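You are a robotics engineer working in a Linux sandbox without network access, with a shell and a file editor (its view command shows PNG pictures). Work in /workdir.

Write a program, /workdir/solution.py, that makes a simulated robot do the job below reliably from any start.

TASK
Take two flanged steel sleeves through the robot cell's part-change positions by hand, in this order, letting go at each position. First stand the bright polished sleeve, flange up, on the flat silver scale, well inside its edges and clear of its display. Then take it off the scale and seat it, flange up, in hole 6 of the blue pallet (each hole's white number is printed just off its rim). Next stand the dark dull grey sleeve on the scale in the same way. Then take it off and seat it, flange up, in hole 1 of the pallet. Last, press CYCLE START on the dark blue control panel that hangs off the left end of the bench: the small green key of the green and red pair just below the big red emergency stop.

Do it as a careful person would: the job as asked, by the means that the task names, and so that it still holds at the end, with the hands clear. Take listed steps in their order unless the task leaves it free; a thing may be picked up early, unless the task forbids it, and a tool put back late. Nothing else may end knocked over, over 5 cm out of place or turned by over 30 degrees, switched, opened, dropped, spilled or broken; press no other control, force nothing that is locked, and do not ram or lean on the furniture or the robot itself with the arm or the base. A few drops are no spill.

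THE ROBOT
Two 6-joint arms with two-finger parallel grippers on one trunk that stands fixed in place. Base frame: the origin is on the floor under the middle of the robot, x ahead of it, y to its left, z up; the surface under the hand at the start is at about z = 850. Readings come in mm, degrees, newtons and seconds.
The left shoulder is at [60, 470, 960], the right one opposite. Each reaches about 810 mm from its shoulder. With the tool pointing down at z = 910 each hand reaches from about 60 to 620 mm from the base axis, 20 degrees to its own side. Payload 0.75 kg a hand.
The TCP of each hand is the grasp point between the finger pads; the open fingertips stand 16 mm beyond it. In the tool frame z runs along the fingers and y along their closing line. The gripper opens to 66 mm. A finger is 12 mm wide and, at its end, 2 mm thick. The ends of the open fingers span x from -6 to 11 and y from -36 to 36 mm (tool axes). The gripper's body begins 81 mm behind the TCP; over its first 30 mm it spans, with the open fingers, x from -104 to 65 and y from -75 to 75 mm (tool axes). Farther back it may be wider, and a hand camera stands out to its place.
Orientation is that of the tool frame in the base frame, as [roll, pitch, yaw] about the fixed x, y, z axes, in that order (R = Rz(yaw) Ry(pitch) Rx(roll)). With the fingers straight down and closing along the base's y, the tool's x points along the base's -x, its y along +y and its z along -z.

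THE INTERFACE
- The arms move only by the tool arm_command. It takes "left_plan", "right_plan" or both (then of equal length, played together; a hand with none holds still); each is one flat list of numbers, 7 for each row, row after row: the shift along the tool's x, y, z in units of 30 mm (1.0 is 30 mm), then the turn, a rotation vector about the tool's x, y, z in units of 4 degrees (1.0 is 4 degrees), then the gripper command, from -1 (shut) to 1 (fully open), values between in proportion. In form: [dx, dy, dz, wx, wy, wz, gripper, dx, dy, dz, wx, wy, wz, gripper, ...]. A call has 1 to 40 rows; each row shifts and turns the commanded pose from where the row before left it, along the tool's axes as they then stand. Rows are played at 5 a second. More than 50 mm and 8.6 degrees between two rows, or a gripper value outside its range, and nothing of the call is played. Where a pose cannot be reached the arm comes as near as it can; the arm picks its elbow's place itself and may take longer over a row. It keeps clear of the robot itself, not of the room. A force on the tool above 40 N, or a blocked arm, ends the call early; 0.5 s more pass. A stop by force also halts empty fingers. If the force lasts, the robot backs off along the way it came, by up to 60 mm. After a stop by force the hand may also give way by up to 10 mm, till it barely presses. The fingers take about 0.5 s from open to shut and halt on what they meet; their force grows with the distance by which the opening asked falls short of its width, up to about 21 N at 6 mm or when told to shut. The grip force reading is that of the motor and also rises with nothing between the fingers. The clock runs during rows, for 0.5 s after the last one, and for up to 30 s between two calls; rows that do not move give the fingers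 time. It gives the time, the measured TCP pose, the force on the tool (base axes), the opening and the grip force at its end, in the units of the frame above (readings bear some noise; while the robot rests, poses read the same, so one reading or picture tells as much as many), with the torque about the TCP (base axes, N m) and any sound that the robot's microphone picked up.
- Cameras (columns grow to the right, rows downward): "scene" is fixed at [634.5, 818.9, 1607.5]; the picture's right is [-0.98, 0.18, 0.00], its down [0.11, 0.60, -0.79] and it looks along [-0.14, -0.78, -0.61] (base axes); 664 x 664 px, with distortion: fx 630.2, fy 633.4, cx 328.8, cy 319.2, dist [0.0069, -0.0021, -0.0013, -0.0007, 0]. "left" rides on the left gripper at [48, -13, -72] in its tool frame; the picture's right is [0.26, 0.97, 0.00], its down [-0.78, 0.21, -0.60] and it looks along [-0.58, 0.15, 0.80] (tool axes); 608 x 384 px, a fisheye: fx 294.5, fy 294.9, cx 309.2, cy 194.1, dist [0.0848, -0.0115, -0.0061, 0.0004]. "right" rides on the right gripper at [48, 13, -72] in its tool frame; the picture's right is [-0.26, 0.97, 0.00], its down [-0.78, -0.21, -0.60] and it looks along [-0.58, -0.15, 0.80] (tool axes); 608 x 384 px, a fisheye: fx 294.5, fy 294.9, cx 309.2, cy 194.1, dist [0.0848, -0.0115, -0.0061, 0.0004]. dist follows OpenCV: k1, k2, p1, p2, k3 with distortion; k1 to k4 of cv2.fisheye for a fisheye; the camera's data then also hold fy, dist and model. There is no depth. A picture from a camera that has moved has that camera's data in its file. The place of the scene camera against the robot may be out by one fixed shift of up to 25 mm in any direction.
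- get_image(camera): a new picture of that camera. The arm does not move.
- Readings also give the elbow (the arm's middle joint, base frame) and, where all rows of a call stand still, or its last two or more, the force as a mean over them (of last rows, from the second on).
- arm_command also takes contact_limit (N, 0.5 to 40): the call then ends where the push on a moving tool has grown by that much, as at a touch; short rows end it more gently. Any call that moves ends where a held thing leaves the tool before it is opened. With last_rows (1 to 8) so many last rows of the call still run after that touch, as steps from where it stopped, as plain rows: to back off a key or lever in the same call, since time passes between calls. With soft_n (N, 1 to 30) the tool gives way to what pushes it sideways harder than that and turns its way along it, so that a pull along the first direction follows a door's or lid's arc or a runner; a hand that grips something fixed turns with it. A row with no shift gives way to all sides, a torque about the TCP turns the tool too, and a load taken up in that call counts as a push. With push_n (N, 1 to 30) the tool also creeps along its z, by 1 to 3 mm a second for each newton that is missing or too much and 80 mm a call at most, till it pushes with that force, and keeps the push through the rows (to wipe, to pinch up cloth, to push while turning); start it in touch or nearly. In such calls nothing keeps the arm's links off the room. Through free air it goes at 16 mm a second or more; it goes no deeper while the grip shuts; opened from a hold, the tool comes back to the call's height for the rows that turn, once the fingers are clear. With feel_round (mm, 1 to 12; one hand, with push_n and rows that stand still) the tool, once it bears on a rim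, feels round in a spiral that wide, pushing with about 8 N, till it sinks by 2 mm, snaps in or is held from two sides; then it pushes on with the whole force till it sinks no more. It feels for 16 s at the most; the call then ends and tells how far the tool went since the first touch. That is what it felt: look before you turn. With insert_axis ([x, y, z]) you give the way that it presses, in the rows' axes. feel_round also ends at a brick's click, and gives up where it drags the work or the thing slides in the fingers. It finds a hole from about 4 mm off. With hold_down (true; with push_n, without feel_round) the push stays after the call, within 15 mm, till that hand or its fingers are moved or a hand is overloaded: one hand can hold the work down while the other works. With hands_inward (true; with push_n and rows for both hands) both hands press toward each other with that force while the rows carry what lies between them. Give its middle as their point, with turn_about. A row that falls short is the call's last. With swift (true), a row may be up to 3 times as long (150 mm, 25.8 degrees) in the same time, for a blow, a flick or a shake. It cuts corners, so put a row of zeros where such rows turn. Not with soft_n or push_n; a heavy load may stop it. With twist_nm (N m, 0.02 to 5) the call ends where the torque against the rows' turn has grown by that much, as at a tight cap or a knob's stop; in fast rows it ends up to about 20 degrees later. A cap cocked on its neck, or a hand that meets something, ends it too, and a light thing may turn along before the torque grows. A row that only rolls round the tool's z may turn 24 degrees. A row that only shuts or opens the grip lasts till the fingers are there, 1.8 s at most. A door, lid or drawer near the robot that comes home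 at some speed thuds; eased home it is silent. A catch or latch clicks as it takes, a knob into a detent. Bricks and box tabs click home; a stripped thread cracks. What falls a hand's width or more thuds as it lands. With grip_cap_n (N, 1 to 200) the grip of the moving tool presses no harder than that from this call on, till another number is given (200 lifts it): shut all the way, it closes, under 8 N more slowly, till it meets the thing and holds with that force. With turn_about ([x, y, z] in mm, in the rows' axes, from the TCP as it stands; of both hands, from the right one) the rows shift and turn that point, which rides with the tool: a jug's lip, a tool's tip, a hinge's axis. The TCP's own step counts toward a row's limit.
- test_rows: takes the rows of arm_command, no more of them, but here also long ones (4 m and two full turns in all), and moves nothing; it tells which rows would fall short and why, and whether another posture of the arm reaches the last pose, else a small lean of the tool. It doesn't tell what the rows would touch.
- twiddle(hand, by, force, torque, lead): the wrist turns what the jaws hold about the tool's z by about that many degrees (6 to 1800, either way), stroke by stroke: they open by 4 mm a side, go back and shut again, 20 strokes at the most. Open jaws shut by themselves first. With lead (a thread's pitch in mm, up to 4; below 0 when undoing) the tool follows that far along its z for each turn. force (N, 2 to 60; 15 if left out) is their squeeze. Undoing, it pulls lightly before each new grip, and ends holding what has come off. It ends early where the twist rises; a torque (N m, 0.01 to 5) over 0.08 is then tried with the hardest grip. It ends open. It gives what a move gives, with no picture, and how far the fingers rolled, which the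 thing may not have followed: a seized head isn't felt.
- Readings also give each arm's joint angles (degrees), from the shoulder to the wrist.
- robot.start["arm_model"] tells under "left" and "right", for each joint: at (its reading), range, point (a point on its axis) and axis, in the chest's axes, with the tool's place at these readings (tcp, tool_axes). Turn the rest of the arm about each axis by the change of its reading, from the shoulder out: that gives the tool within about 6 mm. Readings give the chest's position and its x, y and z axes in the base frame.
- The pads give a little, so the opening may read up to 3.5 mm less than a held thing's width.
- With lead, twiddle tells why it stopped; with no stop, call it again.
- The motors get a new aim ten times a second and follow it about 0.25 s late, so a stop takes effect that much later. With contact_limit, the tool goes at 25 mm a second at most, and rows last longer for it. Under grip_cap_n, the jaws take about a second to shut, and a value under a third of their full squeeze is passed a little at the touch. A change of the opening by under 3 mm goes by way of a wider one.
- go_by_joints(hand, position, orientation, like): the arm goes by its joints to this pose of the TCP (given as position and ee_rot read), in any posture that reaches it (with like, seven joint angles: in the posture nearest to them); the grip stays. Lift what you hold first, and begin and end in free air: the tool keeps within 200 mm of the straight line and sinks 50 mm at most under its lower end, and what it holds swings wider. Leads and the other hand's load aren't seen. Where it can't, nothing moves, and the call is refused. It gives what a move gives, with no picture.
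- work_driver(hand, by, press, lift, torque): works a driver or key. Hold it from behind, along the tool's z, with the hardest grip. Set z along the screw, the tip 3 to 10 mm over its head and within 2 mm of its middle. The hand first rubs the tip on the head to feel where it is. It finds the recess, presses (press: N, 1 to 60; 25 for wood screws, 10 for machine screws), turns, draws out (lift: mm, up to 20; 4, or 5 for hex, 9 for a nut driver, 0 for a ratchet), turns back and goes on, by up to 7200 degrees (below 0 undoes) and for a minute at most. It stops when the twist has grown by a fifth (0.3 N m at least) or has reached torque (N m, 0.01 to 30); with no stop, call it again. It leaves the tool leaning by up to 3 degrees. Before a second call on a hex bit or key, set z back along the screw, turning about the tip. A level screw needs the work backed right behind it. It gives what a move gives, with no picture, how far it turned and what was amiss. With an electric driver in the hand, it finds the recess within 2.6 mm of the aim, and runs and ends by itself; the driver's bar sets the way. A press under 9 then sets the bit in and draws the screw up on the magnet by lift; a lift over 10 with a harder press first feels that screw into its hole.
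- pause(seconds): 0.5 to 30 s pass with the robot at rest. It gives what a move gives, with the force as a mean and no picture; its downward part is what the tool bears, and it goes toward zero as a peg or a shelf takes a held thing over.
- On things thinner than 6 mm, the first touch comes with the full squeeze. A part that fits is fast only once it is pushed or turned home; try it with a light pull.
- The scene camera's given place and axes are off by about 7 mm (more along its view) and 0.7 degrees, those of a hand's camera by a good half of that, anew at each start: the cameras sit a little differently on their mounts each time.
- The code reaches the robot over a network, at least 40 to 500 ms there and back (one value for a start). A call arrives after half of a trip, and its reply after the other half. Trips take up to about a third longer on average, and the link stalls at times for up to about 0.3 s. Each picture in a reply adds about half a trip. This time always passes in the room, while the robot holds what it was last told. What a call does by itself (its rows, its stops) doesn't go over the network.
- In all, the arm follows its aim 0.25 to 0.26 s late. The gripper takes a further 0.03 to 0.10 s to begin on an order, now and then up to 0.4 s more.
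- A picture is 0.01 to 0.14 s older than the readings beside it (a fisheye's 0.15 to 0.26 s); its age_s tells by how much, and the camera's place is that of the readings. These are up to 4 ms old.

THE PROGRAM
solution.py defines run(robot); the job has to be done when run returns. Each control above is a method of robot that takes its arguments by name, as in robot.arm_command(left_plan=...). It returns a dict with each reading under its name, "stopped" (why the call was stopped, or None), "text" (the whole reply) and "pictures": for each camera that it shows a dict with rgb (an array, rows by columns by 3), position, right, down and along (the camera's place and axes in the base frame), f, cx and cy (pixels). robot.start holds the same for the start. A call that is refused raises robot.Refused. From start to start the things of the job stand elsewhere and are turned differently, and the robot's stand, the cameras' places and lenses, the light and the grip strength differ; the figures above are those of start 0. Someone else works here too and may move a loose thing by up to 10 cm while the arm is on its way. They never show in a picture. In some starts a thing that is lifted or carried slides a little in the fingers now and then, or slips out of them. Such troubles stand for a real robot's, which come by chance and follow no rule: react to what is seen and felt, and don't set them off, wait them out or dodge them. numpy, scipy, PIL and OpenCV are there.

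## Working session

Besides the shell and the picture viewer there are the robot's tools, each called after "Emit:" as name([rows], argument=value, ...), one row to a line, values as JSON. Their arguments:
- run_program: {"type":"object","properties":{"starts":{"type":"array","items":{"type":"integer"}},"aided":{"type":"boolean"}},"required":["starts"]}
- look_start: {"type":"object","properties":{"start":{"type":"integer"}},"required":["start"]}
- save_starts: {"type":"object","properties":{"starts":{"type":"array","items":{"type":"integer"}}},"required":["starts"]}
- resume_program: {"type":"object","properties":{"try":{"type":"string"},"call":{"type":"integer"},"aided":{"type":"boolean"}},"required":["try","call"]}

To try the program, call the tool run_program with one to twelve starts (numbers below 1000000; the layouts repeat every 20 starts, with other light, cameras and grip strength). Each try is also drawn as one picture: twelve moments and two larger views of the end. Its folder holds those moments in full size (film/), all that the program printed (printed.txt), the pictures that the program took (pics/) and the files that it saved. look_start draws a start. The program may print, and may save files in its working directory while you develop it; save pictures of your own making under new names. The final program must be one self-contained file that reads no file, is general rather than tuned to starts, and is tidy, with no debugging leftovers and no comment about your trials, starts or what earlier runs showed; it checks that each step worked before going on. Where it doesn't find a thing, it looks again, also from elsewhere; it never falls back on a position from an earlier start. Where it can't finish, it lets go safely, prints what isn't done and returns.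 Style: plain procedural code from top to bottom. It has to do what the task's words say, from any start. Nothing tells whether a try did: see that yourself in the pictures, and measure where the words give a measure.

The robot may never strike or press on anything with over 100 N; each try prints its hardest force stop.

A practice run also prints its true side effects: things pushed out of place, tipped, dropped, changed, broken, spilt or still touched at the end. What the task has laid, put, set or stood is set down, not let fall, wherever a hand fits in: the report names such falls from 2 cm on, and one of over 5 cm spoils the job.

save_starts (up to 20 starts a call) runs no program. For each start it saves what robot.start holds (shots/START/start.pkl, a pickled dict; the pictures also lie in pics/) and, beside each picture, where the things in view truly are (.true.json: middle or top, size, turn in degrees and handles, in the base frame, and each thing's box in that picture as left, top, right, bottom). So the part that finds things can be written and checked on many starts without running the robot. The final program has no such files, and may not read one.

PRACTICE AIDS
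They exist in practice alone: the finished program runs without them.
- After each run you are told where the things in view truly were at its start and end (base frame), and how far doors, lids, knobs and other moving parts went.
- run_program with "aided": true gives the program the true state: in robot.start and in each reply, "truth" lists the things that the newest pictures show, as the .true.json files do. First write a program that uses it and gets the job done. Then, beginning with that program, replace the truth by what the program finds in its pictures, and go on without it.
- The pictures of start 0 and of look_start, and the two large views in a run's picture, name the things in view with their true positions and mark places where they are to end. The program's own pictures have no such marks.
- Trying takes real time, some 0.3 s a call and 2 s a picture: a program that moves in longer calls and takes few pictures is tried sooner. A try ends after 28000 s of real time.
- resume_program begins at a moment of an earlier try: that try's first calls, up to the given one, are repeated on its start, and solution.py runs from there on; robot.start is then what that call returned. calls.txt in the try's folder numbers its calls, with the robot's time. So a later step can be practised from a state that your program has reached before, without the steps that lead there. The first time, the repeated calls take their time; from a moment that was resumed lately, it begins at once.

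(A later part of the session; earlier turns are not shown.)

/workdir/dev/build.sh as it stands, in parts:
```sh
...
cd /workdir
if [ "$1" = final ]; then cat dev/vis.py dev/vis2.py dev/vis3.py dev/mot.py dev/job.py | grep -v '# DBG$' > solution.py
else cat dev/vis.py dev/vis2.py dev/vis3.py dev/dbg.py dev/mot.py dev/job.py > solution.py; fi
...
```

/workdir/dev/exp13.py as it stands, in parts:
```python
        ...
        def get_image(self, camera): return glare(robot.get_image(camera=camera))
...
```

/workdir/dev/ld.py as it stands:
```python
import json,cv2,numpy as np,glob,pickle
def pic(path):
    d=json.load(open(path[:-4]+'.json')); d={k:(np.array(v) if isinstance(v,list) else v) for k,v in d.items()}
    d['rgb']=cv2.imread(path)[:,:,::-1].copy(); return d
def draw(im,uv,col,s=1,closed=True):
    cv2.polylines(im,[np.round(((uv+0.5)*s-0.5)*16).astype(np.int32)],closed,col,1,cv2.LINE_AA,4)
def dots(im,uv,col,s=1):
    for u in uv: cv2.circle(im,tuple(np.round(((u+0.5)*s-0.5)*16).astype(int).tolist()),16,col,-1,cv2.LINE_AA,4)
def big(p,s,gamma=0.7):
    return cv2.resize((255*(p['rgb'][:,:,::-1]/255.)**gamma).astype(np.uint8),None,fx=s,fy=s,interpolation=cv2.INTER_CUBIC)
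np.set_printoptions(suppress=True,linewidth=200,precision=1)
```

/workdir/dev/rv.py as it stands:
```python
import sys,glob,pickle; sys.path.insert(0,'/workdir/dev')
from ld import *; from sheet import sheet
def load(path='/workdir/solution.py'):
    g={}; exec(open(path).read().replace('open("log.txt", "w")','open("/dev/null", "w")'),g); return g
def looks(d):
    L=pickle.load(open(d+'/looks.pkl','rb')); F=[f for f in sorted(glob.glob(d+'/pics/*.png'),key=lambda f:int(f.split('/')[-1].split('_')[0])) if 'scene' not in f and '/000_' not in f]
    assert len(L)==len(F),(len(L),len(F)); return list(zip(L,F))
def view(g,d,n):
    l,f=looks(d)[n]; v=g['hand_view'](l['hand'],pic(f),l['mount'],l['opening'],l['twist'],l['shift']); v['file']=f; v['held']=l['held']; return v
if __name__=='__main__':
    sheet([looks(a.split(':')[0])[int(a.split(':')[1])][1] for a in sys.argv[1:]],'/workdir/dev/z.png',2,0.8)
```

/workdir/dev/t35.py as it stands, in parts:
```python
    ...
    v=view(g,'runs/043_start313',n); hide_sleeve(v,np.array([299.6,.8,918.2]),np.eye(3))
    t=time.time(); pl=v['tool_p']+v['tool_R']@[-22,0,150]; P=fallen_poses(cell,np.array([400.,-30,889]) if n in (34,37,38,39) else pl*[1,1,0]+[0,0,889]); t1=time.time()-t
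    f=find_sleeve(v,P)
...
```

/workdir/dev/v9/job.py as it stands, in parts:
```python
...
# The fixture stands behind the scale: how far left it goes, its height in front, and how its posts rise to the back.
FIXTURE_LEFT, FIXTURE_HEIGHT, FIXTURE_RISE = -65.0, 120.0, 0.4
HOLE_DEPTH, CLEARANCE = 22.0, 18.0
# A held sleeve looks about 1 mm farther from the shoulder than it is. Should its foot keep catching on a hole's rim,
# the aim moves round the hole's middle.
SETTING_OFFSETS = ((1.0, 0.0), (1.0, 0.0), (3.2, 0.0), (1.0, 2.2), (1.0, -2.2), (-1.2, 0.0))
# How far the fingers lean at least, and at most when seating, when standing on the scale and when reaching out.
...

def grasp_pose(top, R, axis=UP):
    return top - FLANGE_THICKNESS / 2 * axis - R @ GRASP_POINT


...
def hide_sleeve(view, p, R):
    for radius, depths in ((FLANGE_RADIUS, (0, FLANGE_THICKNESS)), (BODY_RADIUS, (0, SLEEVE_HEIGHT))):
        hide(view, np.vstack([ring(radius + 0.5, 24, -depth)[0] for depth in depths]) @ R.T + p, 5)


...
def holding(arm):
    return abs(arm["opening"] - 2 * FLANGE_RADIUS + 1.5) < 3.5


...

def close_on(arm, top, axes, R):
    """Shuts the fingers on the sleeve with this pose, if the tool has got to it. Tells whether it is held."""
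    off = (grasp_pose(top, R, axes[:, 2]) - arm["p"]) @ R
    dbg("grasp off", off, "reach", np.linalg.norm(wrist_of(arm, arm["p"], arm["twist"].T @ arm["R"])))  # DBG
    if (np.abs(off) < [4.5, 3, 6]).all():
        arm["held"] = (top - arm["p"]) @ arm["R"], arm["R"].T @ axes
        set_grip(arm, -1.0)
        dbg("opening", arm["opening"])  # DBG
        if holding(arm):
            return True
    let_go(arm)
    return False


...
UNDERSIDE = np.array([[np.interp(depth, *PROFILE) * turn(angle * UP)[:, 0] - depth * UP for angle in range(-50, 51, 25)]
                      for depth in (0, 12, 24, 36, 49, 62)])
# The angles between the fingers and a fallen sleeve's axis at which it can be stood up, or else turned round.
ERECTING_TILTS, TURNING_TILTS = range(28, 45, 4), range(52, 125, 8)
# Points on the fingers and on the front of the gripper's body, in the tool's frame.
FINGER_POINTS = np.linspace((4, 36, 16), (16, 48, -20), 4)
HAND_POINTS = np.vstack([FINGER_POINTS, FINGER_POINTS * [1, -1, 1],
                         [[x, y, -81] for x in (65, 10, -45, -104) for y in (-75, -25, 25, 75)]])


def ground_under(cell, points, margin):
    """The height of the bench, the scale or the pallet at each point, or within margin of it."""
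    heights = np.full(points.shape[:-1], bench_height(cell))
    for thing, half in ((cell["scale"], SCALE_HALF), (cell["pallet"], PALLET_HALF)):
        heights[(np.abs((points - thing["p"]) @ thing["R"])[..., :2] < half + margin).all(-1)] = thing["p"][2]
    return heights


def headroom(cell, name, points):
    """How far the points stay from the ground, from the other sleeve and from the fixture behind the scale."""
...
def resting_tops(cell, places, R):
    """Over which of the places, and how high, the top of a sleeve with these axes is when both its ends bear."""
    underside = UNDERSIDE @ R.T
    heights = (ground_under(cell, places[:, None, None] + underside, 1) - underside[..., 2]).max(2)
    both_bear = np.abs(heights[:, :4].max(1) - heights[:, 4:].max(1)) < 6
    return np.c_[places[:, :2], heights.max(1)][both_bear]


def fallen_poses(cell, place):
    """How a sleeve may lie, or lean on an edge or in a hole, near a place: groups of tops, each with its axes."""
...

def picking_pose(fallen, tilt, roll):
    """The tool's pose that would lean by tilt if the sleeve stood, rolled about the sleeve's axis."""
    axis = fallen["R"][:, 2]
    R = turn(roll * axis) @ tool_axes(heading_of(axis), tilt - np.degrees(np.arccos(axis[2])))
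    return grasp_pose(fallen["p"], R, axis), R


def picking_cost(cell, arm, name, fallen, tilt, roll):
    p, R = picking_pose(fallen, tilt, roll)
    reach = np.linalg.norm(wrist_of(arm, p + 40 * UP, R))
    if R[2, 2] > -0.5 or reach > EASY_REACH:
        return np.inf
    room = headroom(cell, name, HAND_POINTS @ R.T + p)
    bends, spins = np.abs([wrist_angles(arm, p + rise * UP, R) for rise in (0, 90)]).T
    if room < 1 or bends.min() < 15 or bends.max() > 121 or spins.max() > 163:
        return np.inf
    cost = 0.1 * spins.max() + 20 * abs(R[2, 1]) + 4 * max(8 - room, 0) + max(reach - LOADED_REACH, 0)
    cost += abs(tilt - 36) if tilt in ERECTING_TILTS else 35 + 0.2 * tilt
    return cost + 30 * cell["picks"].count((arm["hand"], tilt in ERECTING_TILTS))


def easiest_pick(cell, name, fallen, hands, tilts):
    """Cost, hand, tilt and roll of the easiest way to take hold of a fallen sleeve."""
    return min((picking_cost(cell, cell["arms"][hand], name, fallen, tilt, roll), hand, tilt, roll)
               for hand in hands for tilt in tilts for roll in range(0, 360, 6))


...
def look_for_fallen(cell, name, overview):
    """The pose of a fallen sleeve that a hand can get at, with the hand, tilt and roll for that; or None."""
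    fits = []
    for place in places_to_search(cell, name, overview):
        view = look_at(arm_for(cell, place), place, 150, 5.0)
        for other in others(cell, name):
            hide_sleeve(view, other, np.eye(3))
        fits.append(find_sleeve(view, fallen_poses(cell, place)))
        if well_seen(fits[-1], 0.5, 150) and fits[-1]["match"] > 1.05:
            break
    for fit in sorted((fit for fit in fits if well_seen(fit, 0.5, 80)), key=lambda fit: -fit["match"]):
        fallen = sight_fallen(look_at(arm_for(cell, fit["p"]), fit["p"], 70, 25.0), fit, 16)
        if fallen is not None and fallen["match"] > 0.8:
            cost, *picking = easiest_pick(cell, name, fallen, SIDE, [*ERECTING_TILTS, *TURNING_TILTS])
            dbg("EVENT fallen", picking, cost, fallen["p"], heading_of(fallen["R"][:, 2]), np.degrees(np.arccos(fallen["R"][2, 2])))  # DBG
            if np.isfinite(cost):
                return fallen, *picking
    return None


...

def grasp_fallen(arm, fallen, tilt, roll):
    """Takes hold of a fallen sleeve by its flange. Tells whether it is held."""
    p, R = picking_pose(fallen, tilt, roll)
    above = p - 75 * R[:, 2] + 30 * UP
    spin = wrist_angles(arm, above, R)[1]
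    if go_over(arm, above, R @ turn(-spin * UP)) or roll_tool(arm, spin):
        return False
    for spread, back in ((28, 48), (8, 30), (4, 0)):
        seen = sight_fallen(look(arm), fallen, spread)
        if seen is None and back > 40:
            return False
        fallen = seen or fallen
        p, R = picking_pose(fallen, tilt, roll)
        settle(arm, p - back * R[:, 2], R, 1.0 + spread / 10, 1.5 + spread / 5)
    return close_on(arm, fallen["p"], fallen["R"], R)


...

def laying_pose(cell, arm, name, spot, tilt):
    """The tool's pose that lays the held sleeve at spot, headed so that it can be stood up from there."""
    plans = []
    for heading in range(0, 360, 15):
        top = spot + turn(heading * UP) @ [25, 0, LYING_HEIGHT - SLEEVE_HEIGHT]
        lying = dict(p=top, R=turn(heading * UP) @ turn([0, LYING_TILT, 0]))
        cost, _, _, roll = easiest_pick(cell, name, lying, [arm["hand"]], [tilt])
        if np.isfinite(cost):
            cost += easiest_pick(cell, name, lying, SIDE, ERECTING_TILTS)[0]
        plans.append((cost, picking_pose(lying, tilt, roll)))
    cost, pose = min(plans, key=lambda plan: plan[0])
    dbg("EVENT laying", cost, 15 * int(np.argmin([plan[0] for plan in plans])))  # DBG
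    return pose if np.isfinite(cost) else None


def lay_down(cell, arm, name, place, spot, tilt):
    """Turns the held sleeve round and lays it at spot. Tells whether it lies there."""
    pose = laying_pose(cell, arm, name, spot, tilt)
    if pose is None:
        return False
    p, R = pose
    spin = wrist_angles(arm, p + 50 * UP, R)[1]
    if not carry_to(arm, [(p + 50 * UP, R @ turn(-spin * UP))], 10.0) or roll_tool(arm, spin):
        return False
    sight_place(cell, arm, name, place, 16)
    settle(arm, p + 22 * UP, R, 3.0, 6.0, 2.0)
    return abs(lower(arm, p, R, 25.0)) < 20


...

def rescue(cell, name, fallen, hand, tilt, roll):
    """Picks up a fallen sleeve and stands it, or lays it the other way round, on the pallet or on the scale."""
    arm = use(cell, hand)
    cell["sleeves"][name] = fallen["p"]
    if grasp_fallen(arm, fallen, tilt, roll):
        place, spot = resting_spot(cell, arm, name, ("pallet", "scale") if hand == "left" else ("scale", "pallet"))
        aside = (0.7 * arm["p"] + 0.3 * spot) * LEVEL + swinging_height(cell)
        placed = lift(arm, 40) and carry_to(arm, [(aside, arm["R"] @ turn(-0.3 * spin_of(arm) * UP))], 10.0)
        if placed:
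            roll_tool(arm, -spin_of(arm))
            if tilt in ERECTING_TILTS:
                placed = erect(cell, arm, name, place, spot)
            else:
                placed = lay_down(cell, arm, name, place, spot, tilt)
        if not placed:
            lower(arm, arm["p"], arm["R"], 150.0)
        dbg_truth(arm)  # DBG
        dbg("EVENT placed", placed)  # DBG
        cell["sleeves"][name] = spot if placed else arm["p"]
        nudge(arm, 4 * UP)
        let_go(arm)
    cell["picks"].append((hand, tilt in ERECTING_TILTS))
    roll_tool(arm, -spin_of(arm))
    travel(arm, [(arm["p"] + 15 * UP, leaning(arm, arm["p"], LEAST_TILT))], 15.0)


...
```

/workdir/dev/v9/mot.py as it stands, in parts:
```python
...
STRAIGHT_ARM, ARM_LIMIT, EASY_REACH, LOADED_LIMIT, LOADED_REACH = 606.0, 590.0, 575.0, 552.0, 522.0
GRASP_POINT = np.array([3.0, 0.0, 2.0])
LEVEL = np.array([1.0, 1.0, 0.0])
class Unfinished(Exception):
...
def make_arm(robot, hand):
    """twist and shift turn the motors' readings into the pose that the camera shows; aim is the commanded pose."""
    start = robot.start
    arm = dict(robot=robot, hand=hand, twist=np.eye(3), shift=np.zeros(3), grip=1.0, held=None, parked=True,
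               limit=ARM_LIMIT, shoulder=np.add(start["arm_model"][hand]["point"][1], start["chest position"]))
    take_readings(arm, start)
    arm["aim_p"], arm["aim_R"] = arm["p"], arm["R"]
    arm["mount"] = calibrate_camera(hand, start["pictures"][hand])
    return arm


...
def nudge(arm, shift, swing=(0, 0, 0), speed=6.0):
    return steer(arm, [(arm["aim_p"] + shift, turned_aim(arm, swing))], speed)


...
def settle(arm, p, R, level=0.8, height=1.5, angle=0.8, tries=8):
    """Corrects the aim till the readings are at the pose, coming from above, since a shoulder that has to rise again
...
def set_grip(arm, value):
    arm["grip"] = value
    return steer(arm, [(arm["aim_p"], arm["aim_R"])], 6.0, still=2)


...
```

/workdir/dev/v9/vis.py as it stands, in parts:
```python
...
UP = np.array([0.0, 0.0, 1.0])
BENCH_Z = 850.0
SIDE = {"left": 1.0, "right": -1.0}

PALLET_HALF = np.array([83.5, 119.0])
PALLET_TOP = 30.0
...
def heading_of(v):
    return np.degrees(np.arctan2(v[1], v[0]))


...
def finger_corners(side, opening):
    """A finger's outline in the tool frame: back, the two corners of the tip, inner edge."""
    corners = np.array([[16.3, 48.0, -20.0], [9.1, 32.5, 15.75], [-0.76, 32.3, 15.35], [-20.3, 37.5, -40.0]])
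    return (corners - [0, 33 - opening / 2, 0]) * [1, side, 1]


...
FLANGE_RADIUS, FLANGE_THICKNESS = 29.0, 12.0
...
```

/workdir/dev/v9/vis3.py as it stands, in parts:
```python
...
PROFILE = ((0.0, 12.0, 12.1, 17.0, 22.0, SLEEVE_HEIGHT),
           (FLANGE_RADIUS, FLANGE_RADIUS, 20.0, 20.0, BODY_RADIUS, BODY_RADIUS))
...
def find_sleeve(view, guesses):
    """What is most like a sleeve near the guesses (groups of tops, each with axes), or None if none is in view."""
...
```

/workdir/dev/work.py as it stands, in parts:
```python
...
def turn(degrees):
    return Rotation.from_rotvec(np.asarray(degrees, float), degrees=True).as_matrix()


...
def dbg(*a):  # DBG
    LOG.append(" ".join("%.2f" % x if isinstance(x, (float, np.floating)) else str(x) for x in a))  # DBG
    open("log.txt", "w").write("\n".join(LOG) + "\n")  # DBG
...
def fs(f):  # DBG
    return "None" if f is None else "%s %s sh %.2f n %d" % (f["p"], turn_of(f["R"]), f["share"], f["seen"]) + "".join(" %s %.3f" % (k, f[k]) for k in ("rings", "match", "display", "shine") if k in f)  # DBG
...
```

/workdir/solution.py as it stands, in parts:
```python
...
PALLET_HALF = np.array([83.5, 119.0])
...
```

```bash
cd /workdir && for s in 365:111 368:462 372:451; do d=runs/044_start${s%:*}; n=${s#*:}; sed -n "$((n-6)),${n}p" $d/log.txt | cut -c1-130; grep -m1 "^scale" $d/log.txt; grep -m1 "^pallet right" $d/log.txt; done; echo; d=runs/044_start369;  grep -m1 "^scale" $d/log.txt; grep -m1 "^pallet right" $d/log.txt; sed -n 600,645p $d/log.txt | cut -c1-130
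```

```text
  [look 30 left]
   sleeve [587.9  85.1 874. ] [-30.9  72.3  37.6] sh 0.80 n 156 match 1.088
  [look 31 left]
   sleeve [602.9 245.1 880.1] [-65.4  63.4  73.1] sh 0.46 n 186 match 0.755
  [look 32 left]
   sleeve [585.2  88.4 878.7] [-32.1  70.3  40.7] sh 0.73 n 179 match 1.228
EVENT fallen ['left', 28, 0] inf [585.2  88.4 878.7] 48.52 75.33
scale [ 394.1 -194.6  866.5] [1.2 1.1 0.8] sh 0.98 n 175 match 0.799 display 0.077
pallet right [395.   29.6 875.7] [-3.1 -2.3  4.7] sh 1.00 n 259
  [look 94 right]
   sleeve [ 403.8 -127.7  912.2] [-42.5  52.3  71.6] sh 0.48 n 174 match 0.747
  [look 95 left]
   sleeve [ 405.4 -129.4  908. ] [-39.8  49.8  74. ] sh 0.74 n 234 match 1.342
  [look 96 left]
   sleeve [ 405.1 -129.7  909.1] [-38.1  51.   74. ] sh 0.62 n 275 match 1.241
EVENT fallen ['left', 28, 0] inf [ 405.1 -129.7  909.1] 77.60 58.77
scale [ 398.5 -254.1  869.1] [ 1.2 -0.4  0. ] sh 0.97 n 200 match 0.840 display 0.070
pallet right [385.  -31.8 875. ] [-0.4  2.4 -2.2] sh 0.94 n 248
  [look 85 left]
   sleeve [256.6  53.3 918.7] [ 124.8    0.5 -128.5] sh 0.48 n 223 match 0.598
  [look 86 left]
   sleeve [490.  -58.4 869. ] [-47.6  87.6  41.8] sh 0.91 n 280 match 1.498
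  [look 87 left]
   sleeve [487.1 -59.6 871.1] [-47.1  87.7  41.6] sh 0.70 n 155 match 1.074
EVENT fallen ['left', 28, 0] inf [487.1 -59.6 871.1] 56.15 96.44
scale [ 349.7 -152.6  866.5] [0.1 0.1 0.2] sh 0.92 n 194 match 0.838 display 0.063
pallet right [347.   71.5 872.4] [-2.7 -1.9 -0.3] sh 0.93 n 259

scale [ 350.9 -128.2  871.4] [-0.2 -1.3 -0.3] sh 0.96 n 184 match 0.809 display 0.056
pallet right [333.6 110.4 885.7] [ 3.2  2.1 -2.9] sh 0.75 n 234
shines 0.13
  [look 131 left]
   sleeve [365.7 -25.1 908.1] [-2.5 71.1  7. ] sh 0.58 n 279 match 0.810
  [look 132 left]
   sleeve [359.7 -71.6 897.3] [ 66.2  57.6 -81.4] sh 0.41 n 272 match 0.713
  [look 133 left]
   sleeve [370.9  -6.3 912. ] [ 80.6  49.6 -93.7] sh 0.34 n 267 match 0.617
  [look 134 left]
   sleeve [369.5 113.9 944.4] [  29.5   19.9 -167.3] sh 0.25 n 166 match 0.594
  [look 135 left]
   sleeve [472.7 -64.2 911. ] [-27.2  20.  100.4] sh 0.38 n 198 match 0.711
  [look 136 left]
   sleeve [237.    3.9 901.3] [-128.5   12.2  114.5] sh 0.38 n 236 match 0.755
  [look 137 left]
   sleeve [362.5 -70.9 895.5] [ 53.3  63.7 -65.7] sh 0.39 n 272 match 0.703
  [look 138 left]
   sleeve [248.4  50.5 915.3] [ 127.2    0.2 -126.7] sh 0.68 n 219 match 0.743
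  [look 139 left]
   sleeve [463.6 -76.5 908.7] [-48.3  12.8 146.7] sh 0.39 n 231 match 0.669
  [look 140 left]
   sleeve [420.  142.1 912.5] [ 0.8 84.2  0.6] sh 0.84 n 165 match 0.800
  [look 141 left]
   sleeve [420.5 180.9 907.6] [-0.3 61.   0.1] sh 0.49 n 199 match 0.554
  [look 142 left]
   sleeve [565.4 215.  881.5] [ 65.2  64.5 -71.6] sh 0.57 n 282 match 0.750
  [look 143 left]
   sleeve [603.7 208.3 882.1] [ 69.5  68.1 -68.5] sh 0.61 n 279 match 0.886
  [look 144 left]
   sleeve [674.1 194.4 881.8] [-110.2    0.5  141.8] sh 0.31 n 287 match 0.532
  [look 145 left]
   sleeve [679.5 151.3 882.8] [ 71.4  47.7 -93.4] sh 0.44 n 280 match 0.782
  [look 146 left]
   sleeve [595.2 209.6 878.3] [ 64.8  61.2 -70.6] sh 0.47 n 210 match 0.531
  [look 147 left]
   sleeve [367.  -33.8 892.8] [ 4.  74.8 -0.8] sh 0.38 n 212 match 0.541
  [look 148 left]
   sleeve [401.6 127.1 910.5] [ 2.9 82.  -1.3] sh 0.11 n 176 match 0.241
  [look 149 left]
   sleeve [583.9 219.  862.2] [ 68.5  68.3 -71. ] sh 0.48 n 181 match 0.424
  [look 150 left]
   sleeve [267.3  47.4 920.2] [-126.6    1.   127.7] sh 0.32 n 303 match 0.432
pallet scene [334.4 103.3 882.6] [ 0.7 -0.5  0. ] sh 0.89 n 276
  [look 151 right]
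pallet right [334.5 103.  882.4] [ 0.1  0.2 -0.3] sh 0.96 n 231
  [look 152 right]
scale [ 351.5 -127.4  874.1] [-0.1 -1.4 -0.1] sh 0.89 n 186 match 0.776 display 0.047
```

```bash
cd /workdir && python3 dev/rv.py runs/044_start365:30 runs/044_start368:95 runs/044_start372:86 runs/044_start369:131 runs/044_start369:132 runs/044_start369:137
```

```text
(no output)
```

View /workdir/dev/z.png

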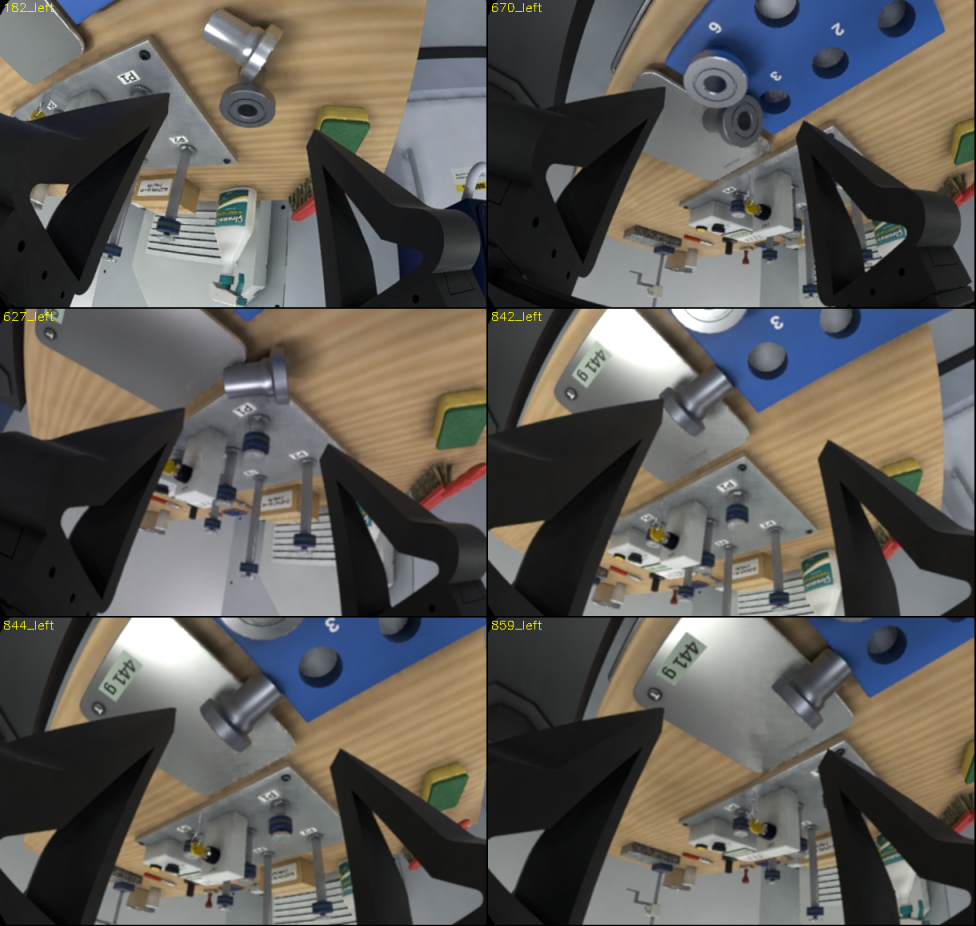

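```bash
cd /workdir && python3 - <<'E'
s=open('dev/job.py').read()
def rep(a,b,n=1):
    global s
    assert s.count(a)==n,(a,s.count(a))
    s=s.replace(a,b)
rep('''HOLE_DEPTH, CLEARANCE = 22.0, 18.0
''','''HOLE_DEPTH, CLEARANCE = 22.0, 18.0
# How far below a sleeve's top the fingers take it.
BY_FLANGE, BY_BODY = FLANGE_THICKNESS / 2, 36.0
''')
rep('''def grasp_pose(top, R, axis=UP):
    return top - FLANGE_THICKNESS / 2 * axis - R @ GRASP_POINT
''','''def grasp_pose(top, R, axis=UP, depth=BY_FLANGE):
    return top - depth * axis - R @ GRASP_POINT


def sleeve_width(depth):
    return 2 * np.interp(depth, *PROFILE)
''')
rep('''    return abs(arm["opening"] - 2 * FLANGE_RADIUS + 1.5) < 3.5''','''    return abs(arm["opening"] - arm["held_width"] + 1.5) < 3.5''')
rep('''def close_on(arm, top, axes, R):''','''def close_on(arm, top, axes, R, depth=BY_FLANGE):''')
rep('''grasp_pose(top, R, axes[:, 2]) - arm''','''grasp_pose(top, R, axes[:, 2], depth) - arm''')
rep('''        arm["held"] = (top - arm["p"]) @ arm["R"], arm["R"].T @ axes
''','''        arm["held"] = (top - arm["p"]) @ arm["R"], arm["R"].T @ axes
        arm["held_width"] = sleeve_width(depth)
''')
rep('''# The angles between the fingers and a fallen sleeve's axis at which it can be stood up, or else turned round.
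ERECTING_TILTS, TURNING_TILTS = range(28, 45, 4), range(52, 125, 8)
# Points on the fingers and on the front of the gripper's body, in the tool's frame.
FINGER_POINTS = np.linspace((4, 36, 16), (16, 48, -20), 4)
HAND_POINTS = np.vstack([FINGER_POINTS, FINGER_POINTS * [1, -1, 1],
                         [[x, y, -81] for x in (65, 10, -45, -104) for y in (-75, -25, 25, 75)]])
''','''# A hold is a depth and an angle between the fingers and a sleeve's axis. With the first of these a fallen sleeve can
# be stood up, with the others only laid down elsewhere and another way round.
ERECTING_HOLDS = [(BY_FLANGE, tilt) for tilt in range(28, 45, 4)]
TURNING_HOLDS = [(depth, tilt) for depth, least in ((BY_FLANGE, 52), (BY_BODY, 84)) for tilt in range(least, 125, 8)]
# Points on a finger of the shut hand and on the front of the gripper's body, in the tool's frame.
FINGER_POINTS = np.linspace((4, 3, 16), (16, 15, -20), 4)
GRIPPER_POINTS = np.array([[x, y, -81] for x in (65, 10, -45, -104) for y in (-75, -25, 25, 75)])
''')
rep('''def picking_pose(fallen, tilt, roll):
    """The tool's pose that would lean by tilt if the sleeve stood, rolled about the sleeve's axis."""
    axis = fallen["R"][:, 2]
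''','''def opening_for(depth):
    return min(FULL_OPENING, sleeve_width(depth) + 12)


def picking_pose(fallen, hold, roll):
    """The tool's pose for a hold on a fallen sleeve, rolled about the sleeve's axis."""
    (depth, tilt), axis = hold, fallen["R"][:, 2]
''')
rep('''grasp_pose(fallen["p"], R, axis), R''','''grasp_pose(fallen["p"], R, axis, depth), R''')
rep('''def picking_cost(cell, arm, name, fallen, tilt, roll):
    p, R = picking_pose(fallen, tilt, roll)''','''def picking_cost(cell, arm, name, fallen, hold, roll):
    (depth, tilt), (p, R) = hold, picking_pose(fallen, hold, roll)''')
rep('''    room = headroom(cell, name, HAND_POINTS @ R.T + p)
''','''    finger = FINGER_POINTS + [0, opening_for(depth) / 2, 0]
    room = headroom(cell, name, np.vstack([finger, finger * [1, -1, 1], GRIPPER_POINTS]) @ R.T + p)
''')
rep('''    cost += abs(tilt - 36) if tilt in ERECTING_TILTS else 35 + 0.2 * tilt
    return cost + 30 * cell["picks"].count((arm["hand"], tilt in ERECTING_TILTS))''','''    cost += abs(tilt - 36) if hold in ERECTING_HOLDS else 29 + depth + 0.2 * tilt
    return cost + 30 * cell["picks"].count((arm["hand"], depth, hold in ERECTING_HOLDS))''')
rep('''def easiest_pick(cell, name, fallen, hands, tilts):
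    """Cost, hand, tilt and roll of the easiest way to take hold of a fallen sleeve."""
    return min((picking_cost(cell, cell["arms"][hand], name, fallen, tilt, roll), hand, tilt, roll)
               for hand in hands for tilt in tilts for roll in range(0, 360, 6))''','''def easiest_pick(cell, name, fallen, hands, holds):
    """Cost, hand, hold and roll of the easiest way to pick up a fallen sleeve."""
    return min((picking_cost(cell, cell["arms"][hand], name, fallen, hold, roll), hand, hold, roll)
               for hand in hands for hold in holds for roll in range(0, 360, 6))''')
rep('''with the hand, tilt and roll for that''','''with the hand, hold and roll for that''')
rep('''SIDE, [*ERECTING_TILTS, *TURNING_TILTS])''','''SIDE, ERECTING_HOLDS + TURNING_HOLDS)''')
rep('''def grasp_fallen(arm, fallen, tilt, roll):
    """Takes hold of a fallen sleeve by its flange. Tells whether it is held."""
    p, R = picking_pose(fallen, tilt, roll)
''','''def grasp_fallen(arm, fallen, hold, roll):
    """Takes hold of a fallen sleeve. Tells whether it is held."""
    p, R = picking_pose(fallen, hold, roll)
''')
rep('''        p, R = picking_pose(fallen, tilt, roll)
        settle(arm, p - back * R[:, 2], R, 1.0 + spread / 10, 1.5 + spread / 5)
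    return close_on(arm, fallen["p"], fallen["R"], R)''','''        p, R = picking_pose(fallen, hold, roll)
        if not back:
            set_grip(arm, 2 * opening_for(hold[0]) / FULL_OPENING - 1)
        settle(arm, p - back * R[:, 2], R, 1.0 + spread / 10, 1.5 + spread / 5)
    return close_on(arm, fallen["p"], fallen["R"], R, hold[0])''')
rep('''def laying_pose(cell, arm, name, spot, tilt):''','''def laying_pose(cell, arm, name, spot, hold):''')
rep('''[arm["hand"]], [tilt])''','''[arm["hand"]], [hold])''')
rep('''lying, SIDE, ERECTING_TILTS)''','''lying, SIDE, ERECTING_HOLDS)''')
rep('''picking_pose(lying, tilt, roll)''','''picking_pose(lying, hold, roll)''')
rep('''def lay_down(cell, arm, name, place, spot, tilt):''','''def lay_down(cell, arm, name, place, spot, hold):''')
rep('''laying_pose(cell, arm, name, spot, tilt)''','''laying_pose(cell, arm, name, spot, hold)''')
rep('''def rescue(cell, name, fallen, hand, tilt, roll):''','''def rescue(cell, name, fallen, hand, hold, roll):''')
rep('''grasp_fallen(arm, fallen, tilt, roll):
        place''','''grasp_fallen(arm, fallen, hold, roll):
        place''')
rep('''            if tilt in ERECTING_TILTS:''','''            if hold in ERECTING_HOLDS:''')
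rep('''lay_down(cell, arm, name, place, spot, tilt)''','''lay_down(cell, arm, name, place, spot, hold)''')
rep('''append((hand, tilt in ERECTING_TILTS))''','''append((hand, hold[0], hold in ERECTING_HOLDS))''')
rep('''    underside = UNDERSIDE @ R.T
    heights = (ground_under(cell, places[:, None, None] + underside, 1) - underside[..., 2]).max(2)
    both_bear = np.abs(heights[:, :4].max(1) - heights[:, 4:].max(1)) < 6
    return np.c_[places[:, :2], heights.max(1)][both_bear]
''','''    underside, tops = UNDERSIDE @ R.T, []
    for margin in (1, -8):
        heights = (ground_under(cell, places[:, None, None] + underside, margin) - underside[..., 2]).max(2)
        both_bear = np.abs(heights[:, :4].max(1) - heights[:, 4:].max(1)) < 6
        tops.append(np.c_[places[:, :2], heights.max(1)][both_bear])
    return np.unique(np.vstack(tops), axis=0)
''')
open('dev/job.py','w').write(s)
E
grep -n "66\|BODY_RADIUS =\|FLANGE_RADIUS," dev/vis*.py dev/mot.py | head -20; grep -n "holding(" dev/job.py | wc -l; sed -n '/^def hand_view/,/^$/p;/^FINGER/,/^$/p' dev/vis*.py
```

```text
dev/vis.py:149:    along, right = unit(np.array([-0.5768, 0.1528 * s, 0.8025])), np.array([0.256 * s, 0.9667, 0.0])
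dev/vis.py:166:        c = finger_corners(side, 66)
dev/vis.py:215:FLANGE_RADIUS, FLANGE_THICKNESS = 29.0, 12.0
dev/vis3.py:5:           (FLANGE_RADIUS, FLANGE_RADIUS, 20.0, 20.0, BODY_RADIUS, BODY_RADIUS))
dev/vis3.py:13:    for radius, first, last in ((FLANGE_RADIUS, 1.0, 11.0), (BODY_RADIUS, 23.0, 60.0)):
12
def hand_view(hand, picture, mount, opening, twist=np.eye(3), shift=0.0):
    view = make_view(picture)
    p, R = camera_mount(hand)
    view["tool_R"] = view["R"] @ R.T
    view["tool_p"] = view["p"] - view["tool_R"] @ p + shift
    view["tool_R"] = twist @ view["tool_R"]
    view["p"], view["R"] = view["tool_p"] + view["tool_R"] @ mount[0], view["tool_R"] @ mount[1]
    for side in (1, -1):
        c = finger_corners(side, opening)
        root = np.array([c[0], c[3], c[3] + [-10, 0, -35], c[0] + [0, 30 * side, -55], c[0] + [3, 30 * side, -8]])
        for part in (c, root):
            hide(view, part @ view["tool_R"].T + view["tool_p"])
    return view
```

```bash
cd /workdir && sed -n 138,170p dev/vis.py && python3 - <<'E'
s=open('dev/vis.py').read()
s=s.replace('finger_corners(side, 66)','finger_corners(side, FULL_OPENING)').replace('SIDE = {"left": 1.0, "right": -1.0}\n','SIDE = {"left": 1.0, "right": -1.0}\nFULL_OPENING = 66.0\n')
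open('dev/vis.py','w').write(s)
s=open('dev/job.py').read()
s=s.replace('FLANGE_THICKNESS / 2, 36.0','FLANGE_THICKNESS / 2, 33.0')
open('dev/job.py','w').write(s)
E
cat dev/vis.py dev/vis2.py dev/vis3.py dev/dbg.py dev/mot.py dev/job.py > dev/work.py
cat > dev/t36.py <<'E'
import os; os.environ['OMP_NUM_THREADS']='1'
import sys; sys.path.insert(0,'/workdir/dev')
from rv import *
import numpy as np,time
g=load('/workdir/dev/work.py'); vw=view; globals().update({k:v for k,v in g.items() if not k.startswith('__') and k not in('view','load')})
A=np.array
arms={h:dict(hand=h,shoulder=A([60,470*SIDE[h],1002.]),twist=np.eye(3)) for h in SIDE}
import pickle; st=pickle.load(open('/workdir/shots/0/start.pkl','rb'))
for h in SIDE: arms[h]['shoulder']=np.add(st['arm_model'][h]['point'][1],st['chest position'])
C={'044_start365':([395,29.6,875.7],[394.1,-194.6,866.5],[618,57,908],[30]),
   '044_start368':([385,-31.8,875],[398.5,-254.1,869.1],[345,-110,915],[95]),
   '044_start372':([347,71.5,872.4],[349.7,-152.6,866.5],[307,-6.5,912],[86]),
   '044_start369':([333.6,110.4,885.7],[350.9,-128.2,871.4],[293.6,32.4,925.7],[131,132,137,140,143]),
   '043_start313':([340.1,78.7,878.9],[349.6,-149.2,869.7],[299.6,.8,918.2],[34,37])}
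for d,(P,S,O,ns) in C.items():
    cell=dict(pallet=dict(p=A(P,float),R=np.eye(3)),scale=dict(p=A(S,float),R=np.eye(3)),sleeves=dict(a=A(O,float),b=A(O,float)),arms=arms,picks=[])
    for n in ns:
        v=vw(g,'runs/'+d,n); hide_sleeve(v,A(O,float),np.eye(3))
        t=time.time(); pl=v['tool_p']+v['tool_R']@[-22,0,150]; Q=fallen_poses(cell,pl*[1,1,0]+[0,0,889]); t1=time.time()-t
        f=find_sleeve(v,Q); t2=time.time()-t
        print(d[-3:],n,sum(len(q[0]) for q in Q),fs(f),'head %.0f tilt %.0f'%(heading_of(f['R'][:,2]),np.degrees(np.arccos(f['R'][2,2]))),'mid',f['p']-31*f['R'][:,2],'%.1f %.1f'%(t1,t2), easiest_pick(cell,'b',f,SIDE,ERECTING_HOLDS+TURNING_HOLDS) if f['match']>.9 else '')
E
python3 dev/t36.py
```

```text
def top_view(view, image, centre, half, step):
    """The picture as it lies on the level plane through centre: x runs down the rows, y along them."""
    span = np.arange(-half, half + 0.01, step)
    grid = np.stack(np.broadcast_arrays(span[:, None], span[None], 0.0), -1) + centre
    u, v = np.moveaxis(project(view, grid).astype(np.float32), -1, 0)
    return cv2.remap(image, u, v, cv2.INTER_LINEAR), cv2.remap(view["free"], u, v, cv2.INTER_NEAREST), grid


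def camera_mount(hand):
    """Nominal place and axes of a hand's camera in its tool frame."""
    s = SIDE[hand]
    along, right = unit(np.array([-0.5768, 0.1528 * s, 0.8025])), np.array([0.256 * s, 0.9667, 0.0])
    down = unit(np.cross(along, right))
    return np.array([48.1, -12.6 * s, -71.6]), np.stack([np.cross(down, along), down, along], 1)


def finger_corners(side, opening):
    """A finger's outline in the tool frame: back, the two corners of the tip, inner edge."""
    corners = np.array([[16.3, 48.0, -20.0], [9.1, 32.5, 15.75], [-0.76, 32.3, 15.35], [-20.3, 37.5, -40.0]])
    return (corners - [0, 33 - opening / 2, 0]) * [1, side, 1]


def calibrate_camera(hand, picture):
    """Where the camera truly sits on the hand, from the outline of the open fingers."""
    view = make_view(picture)
    view["p"], view["R"] = camera_mount(hand)
    parts = []
    for side in (1, -1):
        c = finger_corners(side, 66)
        for part in (segment(c[0], c[1], 14), segment(c[1], c[2], 6, 0.2, 0.8), segment(c[2], c[3], 16)):
            parts.append(part + (np.full(len(part[0]), side),))
    model = joined(parts)
    light = np.minimum(view["rgb"].max(2), 130)
365 30 40270 [586.6  86.9 874.9] [-31.7  72.1  40.4] sh 0.81 n 140 match 1.081 head 48 tilt 77 mid [566.3  64.6 867.8] 2.4 3.8 (inf, 'left', (6.0, 28), 0)
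368 95 76944 [ 405.8 -129.8  907.7] [-39.5  50.1  74.3] sh 0.72 n 245 match 1.311 head 79 tilt 59 mid [ 400.8 -155.9  891.7] 2.5 5.5 (np.float64(99.22786096967926), 'right', (33.0, 84), 6)
372 86 66640 [489.9 -58.4 869.1] [-47.7  87.5  41.7] sh 0.90 n 280 match 1.491 head 57 tilt 97 mid [473.  -84.1 872.6] 2.5 5.3 (inf, 'left', (6.0, 28), 0)
369 131 80768 [360.5 -77.2 900.8] [ 52.9  48.5 -80.9] sh 0.58 n 198 match 1.082 head -93 tilt 65 mid [362.2 -49.2 887.7] 2.5 5.9 (np.float64(12.908202083746037), 'right', (6.0, 36), 0)
369 132 71629 [361.  -77.1 899.6] [ 54.6  47.5 -77.9] sh 0.62 n 214 match 1.203 head -93 tilt 66 mid [362.7 -48.8 887. ] 2.5 5.5 (np.float64(12.78775119703205), 'right', (6.0, 36), 0)
369 137 64124 [360.4 -75.7 900.3] [ 53.5  51.1 -81.6] sh 0.74 n 277 match 1.355 head -93 tilt 67 mid [361.9 -47.2 888.1] 2.5 4.8 (np.float64(12.687362718831153), 'right', (6.0, 36), 0)
369 140 52809 [419.  53. 921.] [ 0.6 84.   0. ] sh 0.63 n 241 match 0.820 head -0 tilt 84 mid [388.1  53.2 917.8] 2.4 4.5 
369 143 38880 [602.6 208.3 883.6] [ 69.9  67.4 -67.8] sh 0.61 n 282 match 0.895 head -90 tilt 90 mid [602.5 239.3 883.4] 2.3 3.8 
313 34 57396 [415.9 -59.6 903.2] [ 79.3  58.4 -83.6] sh 0.33 n 217 match 0.511 head -107 tilt 87 mid [425.2 -30.  901.6] 2.2 3.9 
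313 37 54647 [417.5 170.4 904.5] [-0.9 78.2 -1.2] sh 0.69 n 224 match 0.831 head -0 tilt 78 mid [387.1 170.4 898.1] 1.8 3.7 
```

```bash
cd /workdir && cat > dev/t37.py <<'E'
import os; os.environ['OMP_NUM_THREADS']='1'
import sys; sys.path.insert(0,'/workdir/dev')
from rv import *
import numpy as np,time
from multiprocessing import Pool
g=load('/workdir/dev/work.py'); vw=view; globals().update({k:v for k,v in g.items() if not k.startswith('__') and k not in('view','load')})
A=np.array
arms={h:dict(hand=h,twist=np.eye(3)) for h in SIDE}
import pickle; st=pickle.load(open('/workdir/shots/0/start.pkl','rb'))
for h in SIDE: arms[h]['shoulder']=np.add(st['arm_model'][h]['point'][1],st['chest position'])
cell=dict(pallet=dict(p=A([345,45,880.]),R=np.eye(3)),scale=dict(p=A([355,-185,868.]),R=np.eye(3)),sleeves=dict(a=A([305,-33,920.]),b=A([0,0,0.])),arms=arms,picks=[])
def row(xyz):
    out=''
    for h in range(0,360,20):
        R=turn(h*UP)@turn([0,76,0]); p=A(xyz,float)+turn(h*UP)@[25,0,31]
        c,hand,hold,roll=easiest_pick(cell,'b',dict(p=p,R=R),SIDE,ERECTING_HOLDS+TURNING_HOLDS)
        out+=' ..' if not np.isfinite(c) else ' '+hand[0]+('E' if hold in ERECTING_HOLDS else 't' if hold[0]<10 else 'B')
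    return out
P=[(480,150,850),(480,50,850),(480,-30,850),(540,150,850),(540,60,850),(540,-20,850),(590,150,850),(590,70,850),(385,5,880),(380,-120,868),(320,-120,868),(420,-180,868)]
print(' '*16+''.join('%3d'%(h//10) for h in range(0,360,20)))
for p,o in zip(P,Pool(2).map(row,P)): print('%-16s'%str(p)[:16],o)
E
time python3 dev/t37.py; sed -i 's/ if n in (34,37,38,39) else/ if n in (34,37,38,39) else/' dev/t35.py; python3 dev/t35.py 34 37 38 39
```

```text
                  0  2  4  6  8 10 12 14 16 18 20 22 24 26 28 30 32 34
(480, 150, 850)   lt lt lE lE lE lE lE lE lE lE lE lE lt lt lt lt lt lt
(480, 50, 850)    lt lt lE lE lE lE lE .. lE lt lE rE lt lt lt lt lt lt
(480, -30, 850)   rB .. .. lE lE lE lE lE lt .. .. .. lB lB lt lB lB lB
(540, 150, 850)   lt lt lt lE lE lE lE lE lE lE lE lE lt lt lt lt lt lt
(540, 60, 850)    lt lt lt lE lE lE lE .. lE lE lt lt lt lt lt lt lt lt
(540, -20, 850)   lt .. .. .. lE lE lE .. .. .. .. .. .. lt lt lB lB lB
(590, 150, 850)   lt lt lt lE lE lE lE lE lE lE lE lt lt lt lt lt lt lt
(590, 70, 850)    lt lt lt .. lE lE lE .. lE lE lt .. lt lt lt lt lt lt
(385, 5, 880)     rt rt lE lE lE lE lE lE lE lE rE rE rE rE lt lt lt lt
(380, -120, 868)  rt rt rt rt rt lE rE rE rE rE rE rE rE rE rt rt rt rt
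(320, -120, 868)  rt rt rt rt lE lE rE rE rE rE rE rE rE rE rE rE rt rt
(420, -180, 868)  rt rt rt rt rt rt rt rE rE rE rE rE rE rt rt rt rt rt
34 1263 77978 [389.4 -20.5 910.4] [-44.8  46.   82.8] sh 0.67 n 319 match 0.882 head 90 tilt 58 mid [389.4 -46.8 894. ] 2.5 5.1s [[69.5 70.5 21.5]]
37 1263 77978 [389.6   8.8 933.8] [-5.5 15.1 68.4] sh 0.47 n 158 match 0.673 head 54 tilt 15 mid [384.9   2.2 903.9] 2.3 3.5s [[36.4 30.6 19.8]]
38 1263 77978 [388.  -21.6 910.3] [-44.8  44.6  82. ] sh 0.68 n 289 match 1.256 head 90 tilt 57 mid [388.1 -47.7 893.6] 2.2 5.7s [[67.3 70.5 57.4]]
39 1263 77978 [386.9 -22.1 909.6] [-39.3  48.   91. ] sh 0.87 n 213 match 1.643 head 89 tilt 55 mid [386.6 -47.4 891.8] 2.0 4.2s [[77.5 77.5 77.5]]
real	0m19.936s
user	0m36.569s
sys	0m0.069s
```

```bash
cd /workdir && python3 - <<'E'
import glob,json,collections
D=collections.defaultdict(set)
for f in glob.glob('shots/*/pics/*.true.json'):
    T=json.load(open(f)); T=T if isinstance(T,list) else [t for v in T.values() if isinstance(v,list) for t in v if isinstance(t,dict)]
    for t in T:
        if any(w in t['name'] for w in ('pad one','pad two','fixture','plate','path')) and 'key' not in t['name']: D[t['name']].add((tuple(t.get('centre',t.get('top'))),tuple(t.get('size',()))))
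for k,v in D.items(): print(k,sorted(v,key=lambda a:-a[0][1])[:3])
E
grep -n "SCALE_HALF\b" dev/vis*.py | head -2
```

```text
path clear button [((590.0, -438.0, 916.0), ()), ((540.0, -438.0, 916.0), ()), ((540.0, -488.0, 916.0), ())]
path selector [((555.0, -385.0, 919.0), ()), ((605.0, -385.0, 919.0), ()), ((605.0, -435.0, 919.0), ())]
dev/vis2.py:3:SCALE_HALF = np.array([108.0, 83.2])
dev/vis2.py:14:    outside = np.linalg.norm(np.maximum(np.abs(np.stack([x, y], -1)) - SCALE_HALF + 20, 0), axis=-1) - 20
```

```bash
cd /workdir && sed -i 's/FIXTURE_LEFT, FIXTURE_HEIGHT, FIXTURE_RISE = -65.0/FIXTURE_LEFT, FIXTURE_HEIGHT, FIXTURE_RISE = -85.0/' dev/job.py && python3 - <<'E'
s=open('/workdir/dev/mot.py').read()
a='''    arm = dict(robot=robot, hand=hand, twist=np.eye(3), shift=np.zeros(3), grip=1.0, held=None, parked=True,
               limit=ARM_LIMIT, shoulder=np.add(start["arm_model"][hand]["point"][1], start["chest position"]))
'''
b='''    shoulder = np.add(start["arm_model"][hand]["point"][1], start["chest position"])
    arm = dict(robot=robot, hand=hand, twist=np.eye(3), shift=np.zeros(3), grip=1.0, held=None,
               held_width=2 * FLANGE_RADIUS, parked=True, limit=ARM_LIMIT, shoulder=shoulder)
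'''
assert a in s
open('/workdir/dev/mot.py','w').write(s.replace(a,b))
E
cat > dev/exp15.py <<'E'


plain_run, plain_carry, plain_survey, plain_pick = run, carry, survey, easiest_pick
DROPS = dict(left=1)


def truth(cell, s):
    t = [(t["name"][0], t["centre"], t["tilt"]) for t in cell["robot"].get_image(camera="scene")["truth"] if "sleeve" in t["name"]]
    dbg("EVENT truth", s, t)


def survey(cell):
    again = bool(cell["sleeves"])
    if again: truth(cell, "before survey")
    plain_survey(cell)
    if again and not DROPS["left"]:
        truth(cell, "after survey")
        if cell["picks"]:
            raise Unfinished("the experiment is over")
        DROPS["left"] = 1


def easiest_pick(cell, name, fallen, hands, holds):
    if not cell["picks"] and len(holds) > 10:
        best = plain_pick(cell, name, fallen, hands, [hold for hold in holds if hold[0] > 10])
        if np.isfinite(best[0]):
            return best
    return plain_pick(cell, name, fallen, hands, holds)


def carry(cell, arm, name, spot):
    rng = DROPS["rng"]
    way = np.linspace(arm["p"], spot, 60)
    edge = np.abs((np.abs((way - cell["pallet"]["p"]) @ cell["pallet"]["R"])[:, :2] - PALLET_HALF).max(1) - 12) < 8
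    if DROPS["left"] and edge.any() and (arm["hand"] == "right" or rng.uniform() < 0.4):
        DROPS["left"] -= 1
        if plain_carry(cell, arm, name, way[rng.choice(np.flatnonzero(edge))]):
            nudge(arm, 0 * UP, rng.normal(0, 7, 3) * LEVEL, 14.0)
        dbg("EVENT drop", name, arm["hand"], arm["p"] - cell["pallet"]["p"])
        set_grip(arm, 1.0)
        return False
    return plain_carry(cell, arm, name, spot)


def run(robot):
    at = np.array(robot.start["pictures"]["scene"]["position"], float)
    DROPS["rng"] = np.random.default_rng(int(abs(at[0]) * 10))
    plain_run(robot)
E
sh dev/build.sh && cat dev/exp15.py >> solution.py
```

```text
(no output)
```

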